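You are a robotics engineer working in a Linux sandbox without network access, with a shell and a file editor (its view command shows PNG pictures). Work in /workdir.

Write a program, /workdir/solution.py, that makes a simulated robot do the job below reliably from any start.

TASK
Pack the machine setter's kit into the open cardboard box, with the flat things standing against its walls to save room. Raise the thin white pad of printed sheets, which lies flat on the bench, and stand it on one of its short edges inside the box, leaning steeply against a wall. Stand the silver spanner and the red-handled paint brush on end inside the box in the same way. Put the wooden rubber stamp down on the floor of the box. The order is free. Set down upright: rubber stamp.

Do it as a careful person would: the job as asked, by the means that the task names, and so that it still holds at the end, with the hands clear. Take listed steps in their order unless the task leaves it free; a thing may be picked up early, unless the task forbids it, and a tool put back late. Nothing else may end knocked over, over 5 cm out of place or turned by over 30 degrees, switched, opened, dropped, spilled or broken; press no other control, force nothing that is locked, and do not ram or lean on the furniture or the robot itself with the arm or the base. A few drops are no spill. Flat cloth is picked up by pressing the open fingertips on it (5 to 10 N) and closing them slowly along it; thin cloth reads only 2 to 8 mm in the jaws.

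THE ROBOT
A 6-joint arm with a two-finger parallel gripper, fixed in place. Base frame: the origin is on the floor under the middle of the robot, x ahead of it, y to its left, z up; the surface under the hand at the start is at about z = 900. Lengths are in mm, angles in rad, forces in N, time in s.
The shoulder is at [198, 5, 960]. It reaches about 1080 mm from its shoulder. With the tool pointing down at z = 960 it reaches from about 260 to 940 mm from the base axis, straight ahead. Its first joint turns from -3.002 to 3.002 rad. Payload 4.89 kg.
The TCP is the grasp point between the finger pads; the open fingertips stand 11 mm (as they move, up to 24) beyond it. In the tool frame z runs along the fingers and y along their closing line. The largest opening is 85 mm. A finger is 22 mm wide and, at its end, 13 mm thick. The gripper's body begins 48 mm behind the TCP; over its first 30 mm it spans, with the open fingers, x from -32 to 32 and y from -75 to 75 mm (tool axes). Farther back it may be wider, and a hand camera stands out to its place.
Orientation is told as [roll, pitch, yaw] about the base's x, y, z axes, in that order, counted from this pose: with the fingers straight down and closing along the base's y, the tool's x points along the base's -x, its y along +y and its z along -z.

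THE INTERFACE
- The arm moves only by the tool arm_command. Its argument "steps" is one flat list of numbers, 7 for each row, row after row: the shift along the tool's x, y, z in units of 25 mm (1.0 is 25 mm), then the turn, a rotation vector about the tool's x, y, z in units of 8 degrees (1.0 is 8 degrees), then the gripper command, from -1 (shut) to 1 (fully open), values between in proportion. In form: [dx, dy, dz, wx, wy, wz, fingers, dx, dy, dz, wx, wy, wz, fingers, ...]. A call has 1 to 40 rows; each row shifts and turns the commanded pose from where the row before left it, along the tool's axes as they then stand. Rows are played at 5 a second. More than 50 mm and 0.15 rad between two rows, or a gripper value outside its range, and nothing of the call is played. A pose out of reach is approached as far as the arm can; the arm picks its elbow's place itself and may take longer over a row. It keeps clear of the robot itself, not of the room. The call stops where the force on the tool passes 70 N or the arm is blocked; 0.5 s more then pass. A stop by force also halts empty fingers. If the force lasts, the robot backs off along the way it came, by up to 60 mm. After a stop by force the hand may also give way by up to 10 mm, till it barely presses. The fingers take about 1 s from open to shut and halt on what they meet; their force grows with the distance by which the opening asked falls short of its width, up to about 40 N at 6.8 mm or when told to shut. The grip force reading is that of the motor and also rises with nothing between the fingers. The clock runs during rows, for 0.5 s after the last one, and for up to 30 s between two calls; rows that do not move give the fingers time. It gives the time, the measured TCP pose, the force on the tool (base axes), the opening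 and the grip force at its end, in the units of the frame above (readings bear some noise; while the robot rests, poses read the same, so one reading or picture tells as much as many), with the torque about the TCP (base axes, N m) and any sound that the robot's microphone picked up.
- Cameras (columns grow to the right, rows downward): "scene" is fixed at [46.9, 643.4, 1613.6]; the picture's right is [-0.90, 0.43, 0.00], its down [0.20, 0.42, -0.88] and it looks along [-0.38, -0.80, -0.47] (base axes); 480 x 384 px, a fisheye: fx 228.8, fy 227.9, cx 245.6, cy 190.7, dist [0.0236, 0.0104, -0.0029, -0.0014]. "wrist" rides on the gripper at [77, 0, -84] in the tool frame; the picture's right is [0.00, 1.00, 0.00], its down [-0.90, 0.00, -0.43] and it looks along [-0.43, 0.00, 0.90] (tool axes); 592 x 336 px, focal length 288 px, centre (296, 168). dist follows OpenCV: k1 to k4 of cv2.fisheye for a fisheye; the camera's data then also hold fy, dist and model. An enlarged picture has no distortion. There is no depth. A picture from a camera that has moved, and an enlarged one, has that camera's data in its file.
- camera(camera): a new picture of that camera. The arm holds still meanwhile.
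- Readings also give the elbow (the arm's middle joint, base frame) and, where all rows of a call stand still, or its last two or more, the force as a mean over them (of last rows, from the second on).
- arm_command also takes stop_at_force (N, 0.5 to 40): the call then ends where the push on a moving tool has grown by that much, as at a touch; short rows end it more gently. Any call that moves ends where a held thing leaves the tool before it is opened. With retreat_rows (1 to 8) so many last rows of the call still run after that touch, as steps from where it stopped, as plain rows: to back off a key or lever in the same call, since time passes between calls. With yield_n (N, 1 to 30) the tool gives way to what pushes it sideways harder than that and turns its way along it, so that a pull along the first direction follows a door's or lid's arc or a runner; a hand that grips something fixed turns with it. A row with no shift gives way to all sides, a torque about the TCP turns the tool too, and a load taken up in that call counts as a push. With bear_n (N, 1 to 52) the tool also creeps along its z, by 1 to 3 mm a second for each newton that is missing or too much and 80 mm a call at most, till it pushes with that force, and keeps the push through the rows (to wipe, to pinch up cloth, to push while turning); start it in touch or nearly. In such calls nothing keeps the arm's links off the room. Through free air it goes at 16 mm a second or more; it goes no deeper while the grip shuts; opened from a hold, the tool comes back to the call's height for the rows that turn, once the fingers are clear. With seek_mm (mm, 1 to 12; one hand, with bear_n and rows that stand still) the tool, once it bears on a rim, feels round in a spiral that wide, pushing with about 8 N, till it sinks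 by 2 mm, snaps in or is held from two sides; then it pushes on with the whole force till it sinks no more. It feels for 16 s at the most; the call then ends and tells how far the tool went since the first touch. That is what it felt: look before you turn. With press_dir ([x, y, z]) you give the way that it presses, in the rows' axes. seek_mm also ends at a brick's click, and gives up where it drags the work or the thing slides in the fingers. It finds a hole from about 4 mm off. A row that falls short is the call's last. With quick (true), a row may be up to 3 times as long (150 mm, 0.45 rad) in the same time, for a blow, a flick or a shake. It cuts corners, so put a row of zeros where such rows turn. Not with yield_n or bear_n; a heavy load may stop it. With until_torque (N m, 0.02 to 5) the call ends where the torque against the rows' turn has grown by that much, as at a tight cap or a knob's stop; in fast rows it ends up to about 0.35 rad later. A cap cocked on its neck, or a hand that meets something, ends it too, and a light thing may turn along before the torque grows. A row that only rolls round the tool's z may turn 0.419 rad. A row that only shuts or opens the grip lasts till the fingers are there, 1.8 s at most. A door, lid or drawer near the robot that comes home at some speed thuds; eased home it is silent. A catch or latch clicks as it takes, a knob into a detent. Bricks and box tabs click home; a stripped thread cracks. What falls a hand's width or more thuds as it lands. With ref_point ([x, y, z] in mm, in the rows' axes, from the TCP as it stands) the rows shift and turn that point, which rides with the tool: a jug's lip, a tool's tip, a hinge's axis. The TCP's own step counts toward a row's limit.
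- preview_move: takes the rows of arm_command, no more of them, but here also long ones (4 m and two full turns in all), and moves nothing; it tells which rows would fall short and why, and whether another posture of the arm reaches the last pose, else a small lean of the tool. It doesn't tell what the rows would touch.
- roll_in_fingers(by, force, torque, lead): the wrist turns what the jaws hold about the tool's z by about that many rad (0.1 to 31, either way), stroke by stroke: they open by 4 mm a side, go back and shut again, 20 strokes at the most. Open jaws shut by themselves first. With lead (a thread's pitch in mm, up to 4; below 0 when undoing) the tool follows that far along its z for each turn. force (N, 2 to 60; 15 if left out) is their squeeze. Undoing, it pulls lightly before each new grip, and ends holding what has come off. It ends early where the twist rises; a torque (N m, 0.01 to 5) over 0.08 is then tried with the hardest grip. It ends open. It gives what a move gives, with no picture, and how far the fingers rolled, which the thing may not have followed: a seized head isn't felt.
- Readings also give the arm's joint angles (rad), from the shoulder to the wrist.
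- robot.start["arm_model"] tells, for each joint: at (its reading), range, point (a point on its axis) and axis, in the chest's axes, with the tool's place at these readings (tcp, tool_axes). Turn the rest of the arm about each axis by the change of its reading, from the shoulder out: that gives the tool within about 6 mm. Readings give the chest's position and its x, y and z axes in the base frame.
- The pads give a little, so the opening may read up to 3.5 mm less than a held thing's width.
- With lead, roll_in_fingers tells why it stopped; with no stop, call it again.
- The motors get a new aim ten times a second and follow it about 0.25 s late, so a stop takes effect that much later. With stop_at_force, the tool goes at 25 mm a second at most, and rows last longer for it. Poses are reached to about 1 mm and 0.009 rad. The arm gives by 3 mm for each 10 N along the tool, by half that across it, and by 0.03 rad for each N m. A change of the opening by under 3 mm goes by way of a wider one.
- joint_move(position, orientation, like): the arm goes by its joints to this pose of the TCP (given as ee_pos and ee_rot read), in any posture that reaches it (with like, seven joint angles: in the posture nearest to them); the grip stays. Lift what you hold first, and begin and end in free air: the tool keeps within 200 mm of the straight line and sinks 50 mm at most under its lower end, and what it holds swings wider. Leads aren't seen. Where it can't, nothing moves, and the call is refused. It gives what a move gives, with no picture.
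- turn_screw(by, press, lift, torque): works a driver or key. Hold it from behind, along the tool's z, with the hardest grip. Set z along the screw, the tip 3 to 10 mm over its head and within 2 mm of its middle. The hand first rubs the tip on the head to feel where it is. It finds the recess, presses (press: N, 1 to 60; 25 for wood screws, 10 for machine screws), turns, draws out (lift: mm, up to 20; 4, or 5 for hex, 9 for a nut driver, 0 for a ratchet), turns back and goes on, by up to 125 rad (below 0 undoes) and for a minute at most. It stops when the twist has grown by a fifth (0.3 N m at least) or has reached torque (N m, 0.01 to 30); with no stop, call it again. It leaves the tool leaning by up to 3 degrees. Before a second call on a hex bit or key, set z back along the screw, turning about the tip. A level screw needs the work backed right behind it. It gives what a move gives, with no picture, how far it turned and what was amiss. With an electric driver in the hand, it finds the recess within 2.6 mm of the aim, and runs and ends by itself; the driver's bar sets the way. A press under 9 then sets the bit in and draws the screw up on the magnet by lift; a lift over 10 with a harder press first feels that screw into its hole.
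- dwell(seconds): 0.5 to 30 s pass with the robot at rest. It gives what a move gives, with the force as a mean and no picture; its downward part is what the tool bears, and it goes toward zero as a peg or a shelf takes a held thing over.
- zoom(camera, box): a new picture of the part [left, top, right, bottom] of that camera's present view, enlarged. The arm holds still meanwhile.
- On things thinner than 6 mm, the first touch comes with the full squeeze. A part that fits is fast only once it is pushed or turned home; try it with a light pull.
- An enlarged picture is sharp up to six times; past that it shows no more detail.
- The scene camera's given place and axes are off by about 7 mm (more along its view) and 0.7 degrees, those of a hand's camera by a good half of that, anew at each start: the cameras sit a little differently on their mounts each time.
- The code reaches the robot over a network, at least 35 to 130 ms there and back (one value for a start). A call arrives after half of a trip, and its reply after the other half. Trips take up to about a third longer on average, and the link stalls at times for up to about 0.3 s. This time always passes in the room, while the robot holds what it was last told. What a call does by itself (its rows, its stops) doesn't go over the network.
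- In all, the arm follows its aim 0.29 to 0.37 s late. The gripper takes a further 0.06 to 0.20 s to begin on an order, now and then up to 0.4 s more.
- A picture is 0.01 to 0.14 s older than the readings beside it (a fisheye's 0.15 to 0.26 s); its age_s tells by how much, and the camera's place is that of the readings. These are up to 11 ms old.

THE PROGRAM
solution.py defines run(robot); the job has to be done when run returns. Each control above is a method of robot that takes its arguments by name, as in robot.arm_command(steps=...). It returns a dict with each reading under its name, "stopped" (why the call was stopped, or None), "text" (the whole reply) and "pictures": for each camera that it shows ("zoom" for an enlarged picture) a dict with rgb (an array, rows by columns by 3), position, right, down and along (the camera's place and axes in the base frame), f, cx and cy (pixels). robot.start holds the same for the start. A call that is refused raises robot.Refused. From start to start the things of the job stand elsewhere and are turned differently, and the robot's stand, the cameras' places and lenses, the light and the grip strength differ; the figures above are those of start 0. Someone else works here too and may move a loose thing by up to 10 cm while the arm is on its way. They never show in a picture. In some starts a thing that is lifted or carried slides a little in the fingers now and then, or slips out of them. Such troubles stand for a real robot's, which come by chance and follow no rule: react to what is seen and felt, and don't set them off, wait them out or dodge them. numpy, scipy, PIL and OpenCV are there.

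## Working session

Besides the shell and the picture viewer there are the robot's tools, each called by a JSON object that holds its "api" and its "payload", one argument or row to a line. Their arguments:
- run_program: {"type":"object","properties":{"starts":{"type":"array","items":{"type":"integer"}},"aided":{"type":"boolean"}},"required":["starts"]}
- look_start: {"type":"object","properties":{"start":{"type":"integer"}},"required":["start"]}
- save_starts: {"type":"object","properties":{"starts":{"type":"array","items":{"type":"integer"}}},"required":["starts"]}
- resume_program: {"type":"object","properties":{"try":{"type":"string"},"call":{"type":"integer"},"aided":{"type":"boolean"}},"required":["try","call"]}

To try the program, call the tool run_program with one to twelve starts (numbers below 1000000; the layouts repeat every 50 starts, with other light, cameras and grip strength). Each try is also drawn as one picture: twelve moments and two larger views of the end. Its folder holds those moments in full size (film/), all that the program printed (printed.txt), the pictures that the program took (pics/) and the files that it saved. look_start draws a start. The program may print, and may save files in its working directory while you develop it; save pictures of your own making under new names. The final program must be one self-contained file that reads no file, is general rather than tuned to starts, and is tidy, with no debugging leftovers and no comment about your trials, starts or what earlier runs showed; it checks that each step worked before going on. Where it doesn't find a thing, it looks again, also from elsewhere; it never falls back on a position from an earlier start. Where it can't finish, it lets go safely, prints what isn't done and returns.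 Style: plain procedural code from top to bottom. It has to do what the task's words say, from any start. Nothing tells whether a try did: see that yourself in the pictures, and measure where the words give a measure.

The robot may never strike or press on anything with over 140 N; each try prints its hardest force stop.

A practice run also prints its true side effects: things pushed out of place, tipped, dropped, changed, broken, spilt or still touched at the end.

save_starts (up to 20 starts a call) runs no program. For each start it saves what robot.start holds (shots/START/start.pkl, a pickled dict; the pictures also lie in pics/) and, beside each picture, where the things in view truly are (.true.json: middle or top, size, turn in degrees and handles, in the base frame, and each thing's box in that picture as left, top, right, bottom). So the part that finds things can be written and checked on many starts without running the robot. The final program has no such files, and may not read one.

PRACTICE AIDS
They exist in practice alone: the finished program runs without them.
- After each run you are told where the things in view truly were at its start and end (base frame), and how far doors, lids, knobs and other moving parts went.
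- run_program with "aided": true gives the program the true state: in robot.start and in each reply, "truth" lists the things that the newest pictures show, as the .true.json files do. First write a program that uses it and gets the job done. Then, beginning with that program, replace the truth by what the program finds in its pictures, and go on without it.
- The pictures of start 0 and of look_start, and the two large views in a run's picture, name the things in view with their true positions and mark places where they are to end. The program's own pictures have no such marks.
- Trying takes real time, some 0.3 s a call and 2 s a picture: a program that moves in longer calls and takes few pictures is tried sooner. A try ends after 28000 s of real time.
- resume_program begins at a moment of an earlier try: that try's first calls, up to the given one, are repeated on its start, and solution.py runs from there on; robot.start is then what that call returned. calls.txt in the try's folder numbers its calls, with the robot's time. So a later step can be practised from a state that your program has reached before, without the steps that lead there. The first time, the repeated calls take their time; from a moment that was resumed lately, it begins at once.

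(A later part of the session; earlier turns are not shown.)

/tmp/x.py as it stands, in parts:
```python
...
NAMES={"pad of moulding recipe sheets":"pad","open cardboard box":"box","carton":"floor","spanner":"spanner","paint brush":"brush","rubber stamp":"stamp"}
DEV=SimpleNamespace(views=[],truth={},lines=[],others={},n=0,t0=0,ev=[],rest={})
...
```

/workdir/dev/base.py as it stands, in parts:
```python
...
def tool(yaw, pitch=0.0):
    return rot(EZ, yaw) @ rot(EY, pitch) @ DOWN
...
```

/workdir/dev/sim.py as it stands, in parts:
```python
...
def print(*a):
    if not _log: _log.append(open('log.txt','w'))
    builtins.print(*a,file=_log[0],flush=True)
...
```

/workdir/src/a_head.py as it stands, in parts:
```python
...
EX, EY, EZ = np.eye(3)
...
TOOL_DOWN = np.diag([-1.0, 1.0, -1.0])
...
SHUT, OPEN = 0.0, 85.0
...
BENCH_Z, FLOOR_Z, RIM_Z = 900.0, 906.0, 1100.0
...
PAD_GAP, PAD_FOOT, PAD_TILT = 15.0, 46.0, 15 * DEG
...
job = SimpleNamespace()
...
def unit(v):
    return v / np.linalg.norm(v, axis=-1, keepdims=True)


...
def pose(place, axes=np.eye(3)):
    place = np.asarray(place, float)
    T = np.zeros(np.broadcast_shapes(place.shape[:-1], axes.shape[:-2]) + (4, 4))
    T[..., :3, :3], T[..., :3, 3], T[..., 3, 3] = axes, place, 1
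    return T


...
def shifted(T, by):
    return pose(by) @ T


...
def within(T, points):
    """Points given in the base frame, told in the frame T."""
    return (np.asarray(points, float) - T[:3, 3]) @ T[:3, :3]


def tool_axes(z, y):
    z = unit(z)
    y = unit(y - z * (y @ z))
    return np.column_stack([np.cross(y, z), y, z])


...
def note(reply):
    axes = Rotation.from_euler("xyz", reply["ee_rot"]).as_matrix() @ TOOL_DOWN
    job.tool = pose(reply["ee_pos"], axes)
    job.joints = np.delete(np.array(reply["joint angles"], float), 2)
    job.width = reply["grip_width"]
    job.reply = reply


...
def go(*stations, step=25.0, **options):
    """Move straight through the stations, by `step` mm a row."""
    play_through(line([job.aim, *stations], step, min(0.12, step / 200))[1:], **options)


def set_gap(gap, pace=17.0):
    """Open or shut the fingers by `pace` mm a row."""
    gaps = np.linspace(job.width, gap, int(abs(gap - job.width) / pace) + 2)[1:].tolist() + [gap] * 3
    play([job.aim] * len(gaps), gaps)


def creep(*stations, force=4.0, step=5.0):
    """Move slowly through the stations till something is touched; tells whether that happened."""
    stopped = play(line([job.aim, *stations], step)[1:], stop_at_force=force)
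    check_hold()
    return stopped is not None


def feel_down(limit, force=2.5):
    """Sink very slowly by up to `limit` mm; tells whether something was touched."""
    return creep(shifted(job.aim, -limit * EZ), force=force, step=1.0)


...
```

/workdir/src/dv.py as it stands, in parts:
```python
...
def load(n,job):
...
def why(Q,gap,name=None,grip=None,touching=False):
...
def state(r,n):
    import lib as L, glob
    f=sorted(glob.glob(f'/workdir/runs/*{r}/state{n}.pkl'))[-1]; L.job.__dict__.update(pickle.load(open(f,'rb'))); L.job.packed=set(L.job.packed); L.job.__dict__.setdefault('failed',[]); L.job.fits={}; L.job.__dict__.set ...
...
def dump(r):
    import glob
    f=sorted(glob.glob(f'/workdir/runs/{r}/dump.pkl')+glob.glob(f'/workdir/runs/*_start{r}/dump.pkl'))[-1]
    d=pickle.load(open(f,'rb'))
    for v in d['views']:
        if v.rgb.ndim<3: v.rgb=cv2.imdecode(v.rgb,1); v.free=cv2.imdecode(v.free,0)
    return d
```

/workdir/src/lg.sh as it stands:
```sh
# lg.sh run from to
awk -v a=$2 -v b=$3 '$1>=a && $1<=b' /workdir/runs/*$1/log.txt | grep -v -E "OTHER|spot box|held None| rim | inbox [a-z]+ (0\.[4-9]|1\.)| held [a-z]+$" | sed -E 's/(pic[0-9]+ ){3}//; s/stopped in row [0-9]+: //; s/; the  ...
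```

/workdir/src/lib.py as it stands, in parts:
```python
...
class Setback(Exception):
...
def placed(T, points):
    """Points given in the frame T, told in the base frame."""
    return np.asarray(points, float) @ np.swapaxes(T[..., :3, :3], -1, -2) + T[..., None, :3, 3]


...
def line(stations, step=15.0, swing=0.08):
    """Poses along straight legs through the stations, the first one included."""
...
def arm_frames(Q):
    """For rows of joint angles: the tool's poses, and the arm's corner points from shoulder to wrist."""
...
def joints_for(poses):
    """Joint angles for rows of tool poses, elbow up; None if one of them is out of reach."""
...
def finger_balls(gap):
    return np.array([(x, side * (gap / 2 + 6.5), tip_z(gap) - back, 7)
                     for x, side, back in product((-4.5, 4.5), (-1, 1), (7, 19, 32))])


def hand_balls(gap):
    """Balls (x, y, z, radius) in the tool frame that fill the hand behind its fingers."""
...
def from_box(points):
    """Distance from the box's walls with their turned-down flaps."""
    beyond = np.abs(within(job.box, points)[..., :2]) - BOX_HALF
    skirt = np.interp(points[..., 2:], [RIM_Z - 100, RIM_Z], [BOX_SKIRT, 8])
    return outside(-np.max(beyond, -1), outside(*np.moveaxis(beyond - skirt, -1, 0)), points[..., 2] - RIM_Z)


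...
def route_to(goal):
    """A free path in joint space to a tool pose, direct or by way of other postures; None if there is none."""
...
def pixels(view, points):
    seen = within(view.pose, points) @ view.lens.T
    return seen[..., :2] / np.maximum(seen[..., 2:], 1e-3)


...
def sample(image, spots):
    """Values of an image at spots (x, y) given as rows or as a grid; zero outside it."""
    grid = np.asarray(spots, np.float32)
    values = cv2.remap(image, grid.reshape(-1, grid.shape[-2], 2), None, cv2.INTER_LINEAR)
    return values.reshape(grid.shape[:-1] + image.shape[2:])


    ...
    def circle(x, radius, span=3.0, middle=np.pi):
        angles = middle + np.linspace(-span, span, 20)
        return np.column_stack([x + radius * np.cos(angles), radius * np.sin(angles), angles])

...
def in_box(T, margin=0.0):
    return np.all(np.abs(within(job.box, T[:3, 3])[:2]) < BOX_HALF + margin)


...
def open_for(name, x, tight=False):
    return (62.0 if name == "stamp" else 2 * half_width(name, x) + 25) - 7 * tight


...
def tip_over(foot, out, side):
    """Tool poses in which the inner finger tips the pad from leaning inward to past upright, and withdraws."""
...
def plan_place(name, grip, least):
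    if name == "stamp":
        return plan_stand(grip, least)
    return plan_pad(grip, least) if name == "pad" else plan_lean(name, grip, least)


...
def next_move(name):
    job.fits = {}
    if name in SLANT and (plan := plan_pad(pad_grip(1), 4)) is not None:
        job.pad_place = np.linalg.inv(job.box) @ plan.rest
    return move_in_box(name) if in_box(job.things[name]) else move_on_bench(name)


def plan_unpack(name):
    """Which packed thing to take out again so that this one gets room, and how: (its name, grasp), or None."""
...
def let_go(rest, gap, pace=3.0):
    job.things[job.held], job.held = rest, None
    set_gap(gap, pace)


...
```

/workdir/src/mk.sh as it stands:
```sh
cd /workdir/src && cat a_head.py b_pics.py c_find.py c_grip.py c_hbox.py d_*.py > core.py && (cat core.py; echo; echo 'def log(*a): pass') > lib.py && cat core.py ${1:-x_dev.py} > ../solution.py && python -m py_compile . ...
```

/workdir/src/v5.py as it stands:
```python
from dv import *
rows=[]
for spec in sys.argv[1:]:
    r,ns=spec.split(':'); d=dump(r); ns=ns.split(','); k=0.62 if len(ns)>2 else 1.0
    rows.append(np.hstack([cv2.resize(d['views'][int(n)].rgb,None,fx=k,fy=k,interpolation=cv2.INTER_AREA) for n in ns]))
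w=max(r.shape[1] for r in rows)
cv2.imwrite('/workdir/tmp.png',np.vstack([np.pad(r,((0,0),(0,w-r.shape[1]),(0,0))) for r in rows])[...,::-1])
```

```bash
cd /workdir/src; cat > x_hand.py <<'EOF'

import pickle
def log(*a): pass
def run(robot):
    job.__dict__.update(robot=robot,gap=OPEN,held=None); note(robot.start); job.aim=job.tool
    cam=robot.start['pictures']['scene']; C=np.array(cam['position']); print(C,cam['along'])
    P=np.array([330.,250,1330]); out=[]
    d=unit(P-C); side=unit(np.cross(d,EZ)); down=np.cross(d,side); down*=-np.sign(down[2])
    for nm,axes,gaps in (('yz',tool_axes(down,side),(0,15,55)),('yz2',tool_axes(down,-side),(37,)),('xz',tool_axes(down,d),(0,))):
        T=pose(P+down*100,axes)
        rot=Rotation.from_matrix(axes@TOOL_DOWN.T).as_euler('xyz')
        try: note(robot.joint_move(position=T[:3,3].tolist(),orientation=rot.tolist()))
        except Exception as e: print(nm,e); continue
        job.aim=job.tool
        for g in gaps:
            set_gap(g)
            v=np.array([cam['right'],cam['down'],cam['along']])@d; th=np.arccos(v[2]); u=np.array([cam['cx'],cam['cy']])+cam['f']*th*unit(v[:2])
            z=robot.zoom(camera='scene',box=[int(u[0]-70),int(u[1]-70),int(u[0]+70),int(u[1]+70)])['pictures']['zoom']
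            out.append((nm,job.width,job.tool,z))
    pickle.dump(out,open('hand.pkl','wb'))
EOF
sh mk.sh x_hand.py
```

```text
(no output)
```

{"api": "run_program", "payload": {
  "starts": [0]
}}

```text
start 0: the program crashed; ended at 7 s after 3 calls; force stops 0; side effects: none; picture: runs/030_start0/film.png
truly, at the start (base frame, mm): pad of moulding recipe sheets middle [565.0, -149.0, 903.0], turned -154.0 degrees; open cardboard box middle [399.0, -501.0, 1000.0], turned 125.0 degrees; paint brush middle [703.0, -59.0, 908.0], turned 128.0 degrees; rubber stamp middle [202.0, -706.0, 939.0], turned -163.0 degrees; carton top [398.0, -504.0, 906.0], turned 125.0 degrees; cup lid middle [351.0, -782.0, 1004.0], turned -130.0 degrees
truly, at the end (base frame, mm): pad of moulding recipe sheets middle [565.0, -149.0, 903.0], turned -154.0 degrees; open cardboard box middle [399.0, -501.0, 1000.0], turned 125.0 degrees; paint brush middle [703.0, -59.0, 908.0], turned 128.0 degrees; rubber stamp middle [202.0, -706.0, 939.0], turned -163.0 degrees
[  46.9  643.4 1613.6] [-0.379  -0.7989 -0.4671]
Traceback (most recent call last):
  File "solution.py", line 2109, in run
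    z=robot.zoom(camera='scene',box=[int(u[0]-70),int(u[1]-70),int(u[0]+70),int(u[1]+70)])['pictures']['zoom']
      ~~~~~~~~~~^^^^^^^^^^^^^^^^^^^^^^^^^^^^^^^^^^^^^^^^^^^^^^^^^^^^^^^^^^^^^^^^^^^^^^^^^^
Refused: -24 is not a number from 0 to 480
```

```bash
cd /workdir/src; sed -i 's/P=np.array(\[330.,250,1330\])/P=np.array([150.,330,1400])/; s/-70/-75/g; s/+70/+75/g; s/down\*100/down*80/' x_hand.py; sh mk.sh x_hand.py
```

```text
(no output)
```

{"api": "run_program", "payload": {
  "starts": [0],
  "aided": true
}}

```text
start 0: the program ran to its end; ended at 28 s after 13 calls; force stops 0; side effects: none; picture: runs/031_start0/film.png
truly, at the start (base frame, mm): pad of moulding recipe sheets middle [565.0, -149.0, 903.0], turned -154.0 degrees; open cardboard box middle [399.0, -501.0, 1000.0], turned 125.0 degrees; paint brush middle [703.0, -59.0, 908.0], turned 128.0 degrees; rubber stamp middle [202.0, -706.0, 939.0], turned -163.0 degrees; carton top [398.0, -504.0, 906.0], turned 125.0 degrees; cup lid middle [351.0, -782.0, 1004.0], turned -130.0 degrees
truly, at the end (base frame, mm): pad of moulding recipe sheets middle [565.0, -149.0, 903.0], turned -154.0 degrees; open cardboard box middle [399.0, -501.0, 1000.0], turned 125.0 degrees; paint brush middle [703.0, -59.0, 908.0], turned 128.0 degrees; rubber stamp middle [202.0, -706.0, 939.0], turned -163.0 degrees
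[  46.9  643.4 1613.6] [-0.379  -0.7989 -0.4671]
```

```bash
cd /workdir/src; cat > v11.py <<'EOF'
from dv import *
from lib import *
out=pickle.load(open('/workdir/runs/031_start0/hand.pkl','rb')); ims=[]
for nm,w,T,z in out:
    cam=pose(z['position'],np.column_stack([z['right'],z['down'],z['along']])); K=np.array([[z['f'],0,z['cx']],[0,z['f'],z['cy']],[0,0,1]])
    v=SimpleNamespace(pose=cam,lens=K)
    # orthographic-like resample on the tool's mid plane
    a,b=np.meshgrid(np.arange(-115,115,0.5),np.arange(-200,40,0.5))
    P=np.dstack([0*a,a,b]) if nm[:2]=='yz' else np.dstack([a,0*a,b])
    im=sample(np.asarray(z['rgb'],np.uint8),pixels(v,placed(T,P))); im=np.uint8(255*(im/255.)**0.6)
    for x,y,zz,r in np.vstack([hand_balls(w),finger_balls(w)]):
        cv2.circle(im,(int(((y if nm[:2]=='yz' else x)+115)*2),int((zz+200)*2)),int(r*2),(255,0,0),1)
    ims.append(im)
cv2.imwrite('/workdir/tmp.png',np.vstack([np.hstack(ims[:3]),np.hstack(ims[3:]+[0*ims[0]])])[...,::-1])
EOF
python v11.py
```

```text
(no output)
```

View /workdir/tmp.png

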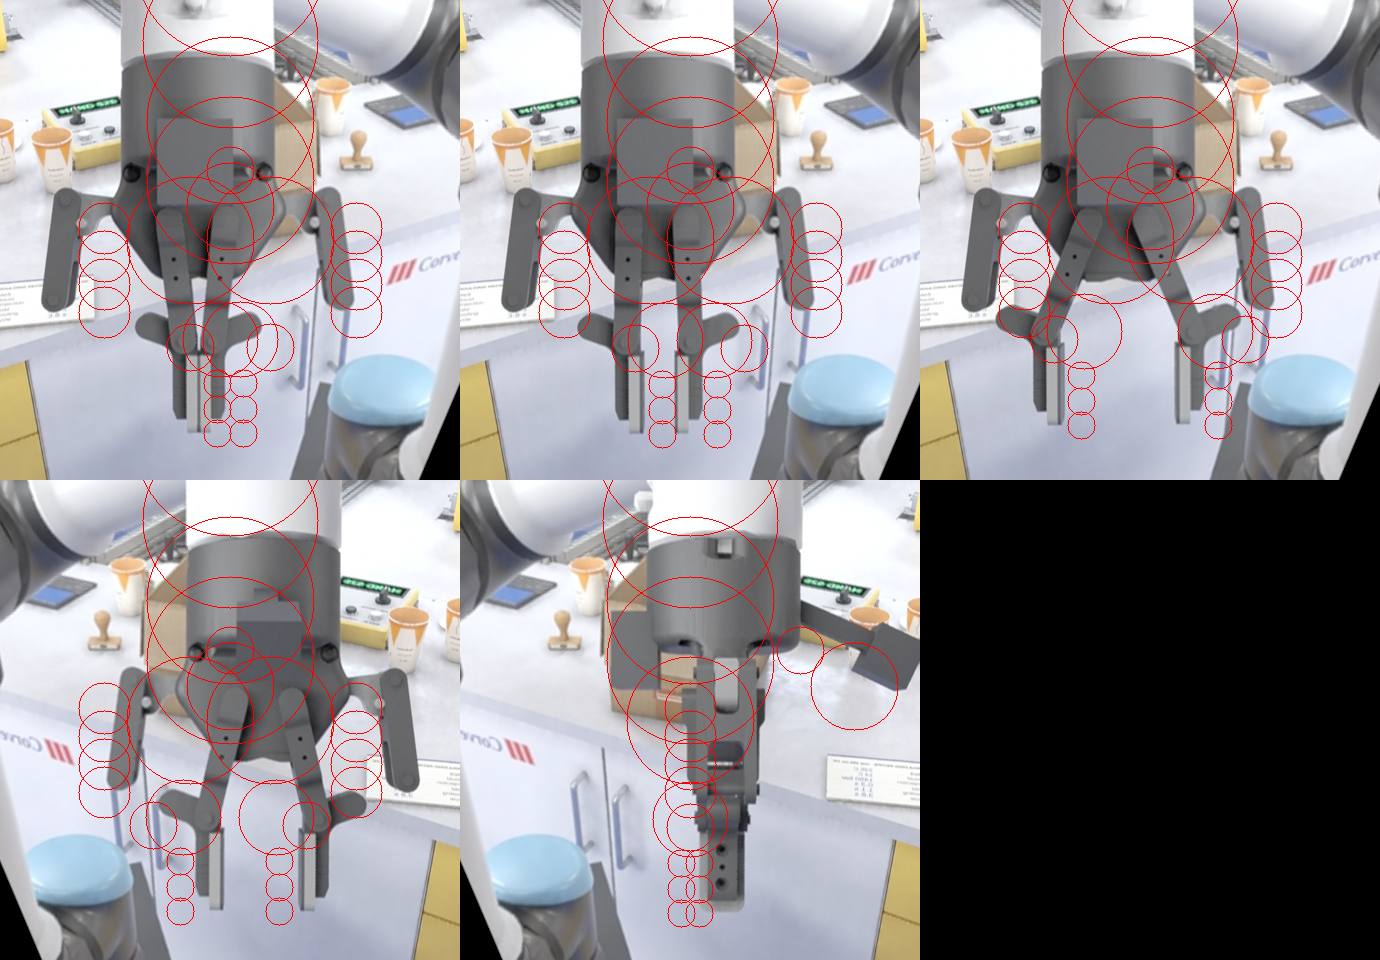

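```bash
cd /workdir/src; cat x_res.py; sed -n 128,140p /workdir/runs/029_start123/calls.txt | cut -c1-150
```

```text
def _run(robot):
    job.__dict__.update(pickle.load(open('/workdir/runs/023_start130/state215.pkl','rb')),robot=robot); note(robot.start)
    def bx(tag):
        r=robot.camera(camera='scene'); t=[t for t in r['truth'] if t['name']=='open cardboard box']
        Q=job.joints[None]; l,rad=link_balls(arm_frames(Q)[1]); f=from_box(l)[0]-rad
        log(tag,t[0]['centre'] if t else None,t[0]['tilt'] if t else None,job.tool[:3,3],job.reply['ft_force'],f.min(),f.argmin(),l[0,f.argmin()])
        return r
    k,plan=next_move('pad'); name='pad'
    hover(name, plan.press, plan.gap); bx('hover')
    start = job.things[name]
    touch_down(start @ plan.press, lowest_tip(start @ plan.press, plan.gap)); r=bx('down')
    p=r['pictures']['scene']; w=np.array([p['right'],p['down'],p['along']])@(np.array([450,20,1130])-p['position']); th=np.arctan2(np.hypot(*w[:2]),w[2]); uv=np.array([p['cx'],p['cy']])+p['f']*th*unit(w[:2])
    robot.zoom(camera='scene',box=[int(uv[0]-45),int(uv[1]-36),int(uv[0]+45),int(uv[1]+36)])
    push = dict(bear_n=12, press_dir=list(-job.aim[2, :3]))
    play([job.aim] * 4, **push); bx('press')
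    poses = line([start] + plan.way[1:], 10, 0.05)[1:] @ plan.press
    for part in np.array_split(poses, 6):
        part[:, 2, 3] = job.aim[2, 3]
        play(part, **dict(push, press_dir=list(-job.aim[2, :3]))); bx('slide')
    rise(12); rise(120); bx('up')
    print('\n'.join(DEV.lines))
128 347.6 s arm_command
129 350.2 s arm_command
130 350.2 s camera
131 359.0 s arm_command
132 361.7 s arm_command
133 364.1 s arm_command
134 366.9 s arm_command
135 371.8 s arm_command
136 373.5 s arm_command
137 375.7 s arm_command
138 375.8 s camera
139 380.3 s arm_command
140 380.3 s camera
```

```bash
cd /workdir/src; cat > x_res.py <<'EOF'

def _run(robot):
    job.__dict__.update(pickle.load(open('/workdir/runs/029_start123/state130.pkl','rb')),robot=robot); note(robot.start)
    def bx(tag):
        r=robot.camera(camera='wrist'); t={NAMES.get(t['name']):t for t in r['truth']}
        r=robot.camera(camera='scene'); t.update({NAMES.get(t['name']):t for t in r['truth']})
        log(tag,*[(k[:2],t[k]['centre'],t[k]['tilt']) for k in ('box','pad','spanner') if k in t],within(job.box,job.tool[:3,3]),job.reply['ft_force'],job.width)
    plan=plan_place('pad',job.grip,10) or plan_place('pad',job.grip,3); bx('start')
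    creep(plan.way[1],force=3); bx('w1'); creep(plan.way[2],force=3); bx('w2')
    creep(shifted(plan.way[-1],8*EZ),force=3) or feel_down(22,2.0); bx('floor')
    foot = job.tool[:3, 3] + job.tool[:3, 2] * (FLOOR_Z + 1 - job.tool[2, 3]) / job.tool[2, 2]; foot[2]=FLOOR_Z
    let_go(plan.rest, PAD_GAP); bx('open')
    for T in tip_over(foot, plan.out, plan.side)[1:]:
        go(T,step=5); bx('tip')
    print('\n'.join(DEV.lines).replace('.0,',',').replace('.0]',']'))
EOF
cat x_dev.py x_res.py > /tmp/x.py; sh mk.sh /tmp/x.py
```

```text
(no output)
```

{"api": "resume_program", "payload": {
  "try": "029_start123",
  "call": 130,
  "aided": true
}}

```text
start 123: the program ran to its end; ended at 385 s after 42 calls; force stops 0; side effects: none; picture: runs/032_start123/film.png
truly, at the start (base frame, mm): pad of moulding recipe sheets middle [426.0, 265.0, 903.0], turned 98.0 degrees; open cardboard box middle [508.0, -14.0, 1000.0], turned -21.0 degrees; spanner middle [400.0, 902.0, 904.0], turned 112.0 degrees; paint brush middle [560.0, 394.0, 908.0], turned 83.0 degrees; rubber stamp middle [420.0, -569.0, 939.0], turned -138.0 degrees
truly, at the end (base frame, mm): pad of moulding recipe sheets middle [407.0, 30.0, 978.0], turned 159.0 degrees; open cardboard box middle [507.0, -14.0, 1000.0], turned -21.0 degrees; spanner middle [438.0, -58.0, 910.0], turned -8.0 degrees; paint brush middle [566.0, 38.0, 1012.0], turned -110.0 degrees; rubber stamp middle [502.0, -9.0, 945.0], turned -24.0 degrees; plastic cup middle [647.0, 220.0, 953.0], turned -105.0 degrees
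truly, parts that move: yellow reset key slides from 0 (shut) to 3 (open) mm: -0 at the start, -0 to -0 on the way, -0 at the end; blue find part key slides from 0 (shut) to 3 (open) mm: -0 at the start, -0 to -0 on the way, -0 at the end; tester ram slides from 0 (shut) to 58 (open) mm: 0 at the start, 0 to 0 on the way, 0 at the end; kitchen scale tare button slides from 0 (shut) to 2 (open) mm: -0 at the start, -0 to -0 on the way, -0 at the end; green test key slides from 0 (shut) to 3 (open) mm: -0 at the start, -0 to -0 on the way, -0 at the end; blue air valve turns from 0 (shut) to 90 (open) degrees: 0 at the start, 0 to 0 on the way, 0 at the end; black forward key slides from 0 (shut) to 3 (open) mm: -0 at the start, -0 to -0 on the way, -0 at the end; white back key slides from 0 (shut) to 3 (open) mm: -0 at the start, -0 to -0 on the way, -0 at the end
 349.6 start ('bo', [508, -14, 1000], 0) ('pa', [417, 22, 1203], 98) ('sp', [477, -80, 991], 76) [-105.    -0.9  375.3] [-0.2, 0.8, -0.8] 5.70
 357.5 w1 ('bo', [508, -14, 1000], 0) ('pa', [417, 23, 1072], 98) ('sp', [477, -80, 991], 76) [-105.4    0.3  244.2] [0.2, -0.3, -0.3] 5.70
 362.3 w2 ('bo', [508, -14, 1000], 0) ('pa', [445, 13, 995], 75) ('sp', [477, -80, 991], 76) [-46.4   0.6 165.5] [-0.8, 0.8, -0.5] 5.70
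 365.5 floor ('bo', [508, -14, 1000], 0) ('pa', [445, 13, 980], 75) ('sp', [477, -80, 991], 76) [-46.7   0.8 150.4] [0.2, -0.5, 0.8] 5.70
 368.6 open ('bo', [508, -14, 1000], 0) ('pa', [448, 14, 978], 74) ('sp', [477, -80, 991], 76) [-46.9   0.2 150.4] [0.7, 0.5, -0.3] 15.20
 369.9 tip ('bo', [508, -14, 1000], 0) ('pa', [442, 16, 979], 78) ('sp', [477, -80, 991], 76) [-56.3   1.2 152. ] [0.9, -0.2, -0.4] 15.20
 371.2 tip ('bo', [508, -14, 1000], 0) ('pa', [439, 17, 979], 80) ('sp', [477, -80, 991], 76) [-61.2   1.  155.3] [0.5, 0.3, -0.4] 15.20
 372.4 tip ('bo', [508, -14, 1000], 0) ('pa', [436, 18, 980], 83) ('sp', [477, -80, 991], 76) [-67.3   0.8 158.1] [0.2, 0, 0.3] 15.20
 373.6 tip ('bo', [508, -14, 1000], 0) ('pa', [432, 20, 980], 86) ('sp', [477, -80, 991], 76) [-73.6   0.9 160.8] [-0.9, -0.1, -0.7] 15.20
 374.9 tip ('bo', [508, -14, 1000], 0) ('pa', [428, 21, 980], 90) ('sp', [477, -80, 991], 76) [-79.2   1.2 163. ] [-0.3, -0.1, 0] 15.20
 376.1 tip ('bo', [508, -14, 1000], 0) ('pa', [426, 22, 980], 92) ('sp', [477, -80, 991], 76) [-85.4   1.1 164.6] [0.3, 0.6, 0.4] 15.20
 377.4 tip ('bo', [508, -14, 1000], 0) ('pa', [420, 24, 980], 97) ('sp', [477, -80, 991], 76) [-91.6   0.6 165.9] [1.2, -1.2, -0.6] 14.80
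 379.4 tip ('bo', [507, -14, 1000], 0) ('pa', [407, 30, 978], 107) ('sp', [438, -58, 910], 1) [-92.2   0.9 190.7] [-0.3, -0.4, -0.4] 15.40
 384.7 tip ('bo', [507, -14, 1000], 0) ('pa', [407, 30, 978], 107) ('sp', [438, -58, 910], 1) [-90.2   1.8 295.7] [0.1, 0.1, -0.4] 15.40
3 packed
```

```bash
cd /workdir/src; cat > t30.py <<'EOF'
from dv import *
from lib import *
r,n,name=sys.argv[1:4]
state(r,n); job.failed=job.failed
T=job.things[name]; print('thing',within(job.box,T[:3,3]).round(),(job.box[:3,:3].T@T[:3,:3]).round(2).T.tolist(),job.packed)
t0=time.time(); m=next_move(name); print(m and m[0],time.time()-t0)
if m and m[0] in('shift','take'):
    tool=T@m[1]; gap=open_for(name,m[1][0,3],in_box(T)); print(within(job.box,tool[:3,3]).round(),(job.box[:3,:3].T@tool[:3,:3]).round(2).T.tolist(),gap)
    print(why(joints_for(line([tool,shifted(tool,225*EZ)])),gap,name,None,True),'fingers',(from_box(placed(tool,finger_balls(gap)[:,:3]))-7).min())
if m and m[0]=='draw':
    tool=m[1][0]; print(within(job.box,tool[:3,3]).round(),(job.box[:3,:3].T@tool[:3,:3]).round(2).T.tolist())
    print(why(joints_for(line([tool,shifted(tool,225*EZ)])),0,name,None,True))
if m is None:
    t0=time.time(); u=plan_unpack(name); print('unpack',u and u[0],time.time()-t0)
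EOF
for n in 52 66 81 95 110; do python t30.py 029_start111 $n stamp; done; python t30.py 029_start123 146 spanner;  sed -n 52,58p /workdir/runs/029_start111/calls.txt; sed -n 110,118p /workdir/runs/029_start111/calls.txt
```

```text
thing [-12. -57.  23.] [[0.94, -0.33, 0.0], [0.01, 0.02, 1.0], [-0.33, -0.94, 0.02]] set()
shift 0.5669310092926025
[-15. -73.  35.] [[0.16, 0.82, -0.55], [0.92, -0.32, -0.21], [-0.35, -0.47, -0.81]] 55.0
box 14 row 3/17 [  0.  32. -34.  19.] at [216. -50.  98.] total 14 fingers 0.018880183466990275
thing [-13. -58.  23.] [[0.95, -0.31, 0.0], [0.01, 0.02, 1.0], [-0.31, -0.95, 0.02]] set()
shift 0.5265078544616699
[-22. -74.  39.] [[0.43, 0.82, -0.38], [0.88, -0.28, 0.37], [0.2, -0.49, -0.85]] 55.0
box 15 row 0/17 [  0.  32. -34.  19.] at [214. -23.  80.] total 15 fingers 0.07595258933244509
thing [-13. -58.  23.] [[0.95, -0.33, 0.0], [0.01, 0.02, 1.0], [-0.33, -0.95, 0.02]] set()
shift 17.522160530090332
[-17. -75.  35.] [[0.22, 0.89, -0.4], [0.92, -0.32, -0.21], [-0.31, -0.32, -0.89]] 55.0
box 7 row 4/17 [  0.  63. -44.  13.] at [203. -80. 118.] total 7 fingers -0.5177767019485344
thing [-13. -59.  23.] [[0.95, -0.31, 0.0], [0.01, 0.02, 1.0], [-0.31, -0.95, 0.02]] set()
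shift 19.490427494049072
[-23. -76.  38.] [[0.38, 0.9, -0.19], [0.88, -0.29, 0.37], [0.28, -0.31, -0.91]] 55.0
box 6 row 0/17 [  0.  32. -34.  19.] at [204. -20.  81.] total 6 fingers -0.971183241769694
thing [-12. -58.  23.] [[0.94, -0.33, 0.0], [0.01, 0.02, 1.0], [-0.33, -0.94, 0.02]] set()
draw 33.849695682525635
[  9. -29.  62.] [[0.71, -0.71, -0.0], [-0.68, -0.68, 0.26], [-0.18, -0.18, -0.97]]
box 10 row 1/17 [ 82.   0. -97.  22.] at [ 217. -107.  170.] total 10
thing [-45. -72.  11.] [[0.98, 0.22, 0.0], [-0.22, 0.97, -0.11], [-0.03, 0.1, 0.99]] {'brush', 'pad', 'stamp'}
None 56.47051692008972
unpack None 106.52563762664795
52 114.9 s camera
53 133.7 s arm_command
54 136.4 s arm_command
55 137.9 s arm_command
56 139.3 s arm_command
57 142.2 s arm_command
58 142.2 s camera
110 299.1 s camera
111 330.0 s arm_command
112 338.7 s arm_command
113 340.4 s arm_command
114 343.3 s arm_command
115 346.0 s arm_command
116 349.9 s arm_command
117 357.5 s arm_command
118 357.6 s camera
```

```bash
cd /workdir/src; grep -A8 "call144 STOP" /workdir/runs/029_start135/log.txt | cut -c1-250; cat > t31.py <<'EOF'
from dv import *
from lib import *
state('029_start135',137)
k,p=next_move('pad'); job.held='pad'; job.grip=p.grip; job.width=6; job.tool=job.aim=p.lift[-1]; job.joints=joints_for(job.aim[None])[0]
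plan=plan_place('pad',job.grip,10) or plan_place('pad',job.grip,3)
print(job.joints.round(2),joints_for(plan.way[0][None]).round(2),plan.side,plan.out)
for i in range(4):
    t0=time.time(); path=route_to(plan.way[0]); P=arm_frames(path)[0]; print(len(path),(P@job.grip)[::6,:3,3].round().tolist(),path[:,2].min(),time.time()-t0)
EOF
python t31.py
```

```text
 361.0 call144 STOP t: 361.0
ee_pos: [394.4, 320.5, 1553.0]
ee_rot: [1.629, 0.424, -1.253]
ft_force: [-0.3, -0.3, -0.1]
moment: [0 [] rows 40 p [394.4, 320.5, 1553.0] w 6.1 held pad since 14.2
 361.0 call144 SLIP pad [-0.3 -0.4 76.8] -> [-12.3  -0.   76.5] w 6.1 tilt 24 since 14.2 z 1553.0
 361.0 setback pad the arm was stopped: out of reach call144
 367.3 call146 STOP stopped in row 20: the held thing left the tool; the commanded pose is now the measured one [] rows 25 p [453.4, 339.7, 1110.8] w 0.0 held pad since 20.5
 367.3 call146 SLIP pad [-11.6  -0.9  76.2] -> [-1.000e-01 -1.316e+02  1.765e+02] w 0.0 tilt 0 since 20.5 z 1110.8
[0.67 0.02 2.58 3.57 2.16 1.93] [[-0.86  0.15  1.03  1.08  1.48  2.31]] 1 [-0.03798725 -0.99927822  0.        ]
47 [[466.0, 269.0, 984.0], [513.0, 352.0, 1132.0], [514.0, 402.0, 1317.0], [623.0, 294.0, 1353.0], [668.0, 116.0, 1356.0], [611.0, -37.0, 1368.0], [504.0, -110.0, 1395.0], [505.0, -208.0, 1295.0]] 1.024004220145296 5.893516540527344
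37 [[466.0, 269.0, 984.0], [580.0, 178.0, 1081.0], [617.0, 45.0, 1213.0], [579.0, 201.0, 1211.0], [602.0, 73.0, 1209.0], [587.0, -111.0, 1204.0], [505.0, -269.0, 1205.0]] 1.0344060758949618 4.500131368637085
36 [[466.0, 269.0, 984.0], [511.0, 310.0, 1003.0], [644.0, 241.0, 1054.0], [672.0, 140.0, 1167.0], [624.0, 49.0, 1279.0], [584.0, -133.0, 1231.0]] 1.0344060758949618 3.6971333026885986
41 [[466.0, 269.0, 984.0], [509.0, 157.0, 1086.0], [551.0, 127.0, 1219.0], [478.0, 107.0, 1353.0], [367.0, 103.0, 1424.0], [466.0, -20.0, 1359.0], [510.0, -168.0, 1272.0]] 1.0186629870720791 4.48505425453186
```

```bash
cd /workdir/src; sh lg.sh 029_start111 740 2600 120 | grep -v -E " spot " | cut -c1-100 | grep -v "MOVED box" | awk '/deep/{s=s" d"$4; next} /touch/{s=s" t"$3; next} /move .* (draw|shift|take)/{s=s" "$4; next} {print s; s=""; print}' | grep -v '^$' | head -70; python v5.py 029_start111:55,56,57,58
```

```text
 d0.42 draw t-3.04
 801 MOVED stamp [ 501. -601. 928.] -88.00 -> [ 501. -597. 928.] -88.00 tilt 108 pic94
 d0.41 d0.41 draw t-1.35
 934 MOVED stamp [ 501. -597. 928.] -88.00 -> [ 501. -594. 928.] -87.00 tilt 108 pic113
 d0.40 d0.40 draw t8.97
1064 MOVED stamp [ 501. -594. 928.] -87.00 -> [ 502. -584. 928.] -86.00 tilt 108 pic132
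 d0.40 d0.40 draw t-2.25
1197 MOVED stamp [ 502. -584. 928.] -86.00 -> [ 501. -580. 928.] -85.00 tilt 108 pic151
 d0.38 d0.38 draw t-2.34
1332 MOVED stamp [ 501. -580. 928.] -85.00 -> [ 501. -576. 928.] -84.00 tilt 108 pic171
 d0.42 d0.42 draw t8.47
1461 MOVED stamp [ 501. -576. 928.] -84.00 -> [ 501. -569. 928.] -83.00 tilt 108 pic189
 d0.40 d0.40 draw t-2.94
1597 MOVED stamp [ 501. -569. 928.] -83.00 -> [ 501. -566. 928.] -83.00 tilt 108 pic208
 d0.39 d0.39 draw t-3.04
1735 MOVED stamp [ 501. -566. 928.] -83.00 -> [ 501. -563. 928.] -82.00 tilt 108 pic228
 d0.39 d0.39 draw t-2.65
1875 MOVED stamp [ 501. -563. 928.] -82.00 -> [ 499. -558. 928.] -82.00 tilt 108 pic248
 d0.42 draw t-2.84
1946 MOVED stamp [ 499. -558. 928.] -82.00 -> [ 499. -555. 928.] -81.00 tilt 108 pic253
 d0.42 draw t-2.64
2015 MOVED stamp [ 499. -555. 928.] -81.00 -> [ 498. -552. 928.] -81.00 tilt 108 pic258
 d0.42 d0.42 take t-0.16
2118 shut 30.90 28.68
2121 grip 0.74 [ 0.8 -2.4 5.4 2.2] 10.02 pic279 inhand [50.4 3.4 69.3] model [46.9 0.2 65.5] tilt 0 
2131 over pic280 inhand [50. 3.4 69.4] model [50.3 0.8 69.9] tilt 76 model 76 call724
2131 grip 0.77 [ 0.9 -2.1 -0.3 0.3] 3.52 pic280 inhand [50. 3.4 69.4] model [50.3 0.8 69.9] tilt 76 
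2137 call725 SLIP brush [50. 3.4 69.4] -> [45.6 2.6 73. ] w 30.9 tilt 80 since 18.7 z 1227.1
2137 grip 0.79 [ 5. -1.6 -1.5 0.1] 15.13 pic281 inhand [45.6 2.6 73. ] model [50.3 0.8 69.9] tilt 80
2140 call727 STOP the held thing left the tool [] rows 9 p [551.9, -466.8, 1285.9] w 0.3 held brush 
2140 call727 SLIP brush [45.6 2.6 73. ] -> [189.1 -38.5 301.4] w 0.3 tilt 12 since 21.6 z 1285.9
2140 setback brush the brush slipped out of the fingers call727
2148 MOVED brush [ 553. -469. 1141.] 151.00 -> [ 529. -515. 932.] 63.00 tilt 12 pic282
 d0.45
2157 move brush None call738
2157 setback brush the hand has no room to take the brush call738
 d0.45 draw t-2.71
2254 MOVED brush [ 529. -515. 932.] 63.00 -> [ 513. -517. 932.] 59.00 tilt 12 pic292
2254 MOVED stamp [ 496. -552. 928.] -78.00 -> [ 477. -551. 928.] -82.00 tilt 109 pic292
 d0.46
2262 move brush None call765
2262 setback brush the hand has no room to take the brush call765
 d0.46
2304 move brush None call776
2304 setback brush the hand has no room to take the brush call776
 d0.44
2346 move brush None call787
2346 setback brush the hand has no room to take the brush call787
 take t0.01
2403 shut 12.60 12.60
2405 call797 STOP the held thing left the tool [] rows 4 p [812.4, 78.9, 940.0] w 0.0 held spanner s
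2405 setback spanner the spanner slipped out of the fingers call797
 take t0.17
2427 shut 12.80 12.60
2430 grip 0.85 [ 2.3 -0.8 0.2 3.1] 7.28 pic310 inhand [23. 0.1 57.3] model [23.7 0.1 55.1] tilt 2 mo
2447 over pic311 inhand [22.4 0.2 58. ] model [22.6 -2.4 56.4] tilt 76 model 76 call813
2447 grip 0.70 [-0.9 -0.2 -4.5 2.6] 6.49 pic311 inhand [22.4 0.2 58. ] model [22.6 -2.4 56.4] tilt 7
2453 grip 0.76 [ 0.8 -0.2 0. 2.4] 2.43 pic312 inhand [22.7 -0.1 57.2] model [22.6 -2.4 56.4] tilt 76
2463 floor True 0.78
2463 grip 0.85 [ 0.9 0.9 -2.3 0.7] 6.02 pic313 inhand [22.4 -0. 57.9] model [23.1 -2.4 57. ] tilt 77
2472 move pad slide call823
 t0.10
2495 MOVED pad [ 563. -213. 903.] -97.00 -> [ 529. -120. 903.] -45.00 tilt 0 pic316
2495 move pad pinch call834
2499 prepinch pic317
2518 shut 5.90 6
2529 call841 STOP the held thing left the tool [] rows 34 p [530.9, -347.2, 1281.9] w 0.0 held pad s
2529 call841 SLIP pad [ 0.3 -0.9 80.5] -> [ 55.6 -39.7 388.1] w 0.0 tilt 180 since 10.7 z 1281.9
2529 setback pad the pad slipped out of the fingers call841
2534 MOVED pad [ 529. -120. 903.] -45.00 -> [ 610. -273. 903.] 94.00 tilt 180 pic318
```

View /workdir/tmp.png

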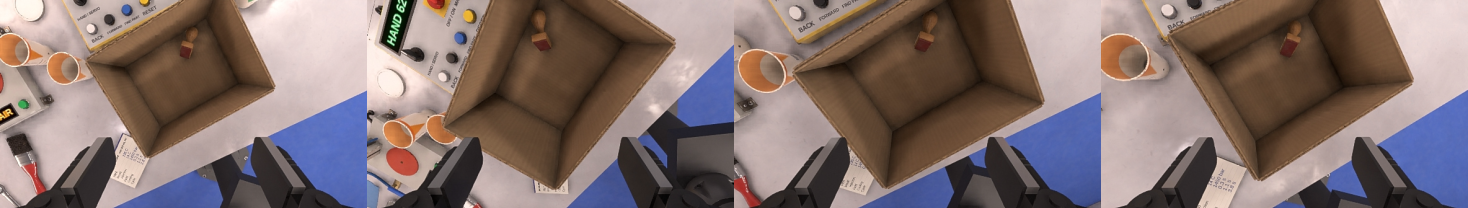

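```bash
cd /workdir/src; python - <<'EOF'
from dv import *
from lib import *
d=dump('029_start111'); V=d['views']
d2=dump('022_start108'); W=d2['views']
ims=[V[318].rgb, W[103].rgb]
c=[]
for n in (56,57,58,59):
    v=V[n]; u=pixels(v,np.array([501,-606,928.])).astype(int); im=np.pad(v.rgb,((40,40),(40,40),(0,0)))[u[1]:u[1]+74,u[0]:u[0]+74]; c.append(cv2.resize(np.uint8(np.clip(im*1.8,0,255)),None,fx=4,fy=4,interpolation=cv2.INTER_CUBIC))
cv2.imwrite('/workdir/tmp.png',np.vstack([np.hstack(ims),np.hstack(c)])[...,::-1])
print(V[318].tr.get('pad'),W[103].tr.get('pad'))
EOF
```

```text
{'name': 'pad of moulding recipe sheets', 'centre': [610.0, -273.0, 903.0], 'size': [148.0, 105.0, 6.0], 'yaw': 94.0, 'tilt': 180, 'foot_top_z': [900.0, 906.0]} {'name': 'pad of moulding recipe sheets', 'centre': [416.0, 219.0, 903.0], 'size': [148.0, 105.0, 6.0], 'yaw': 8.0, 'tilt': 180, 'foot_top_z': [900.0, 906.0]}
```

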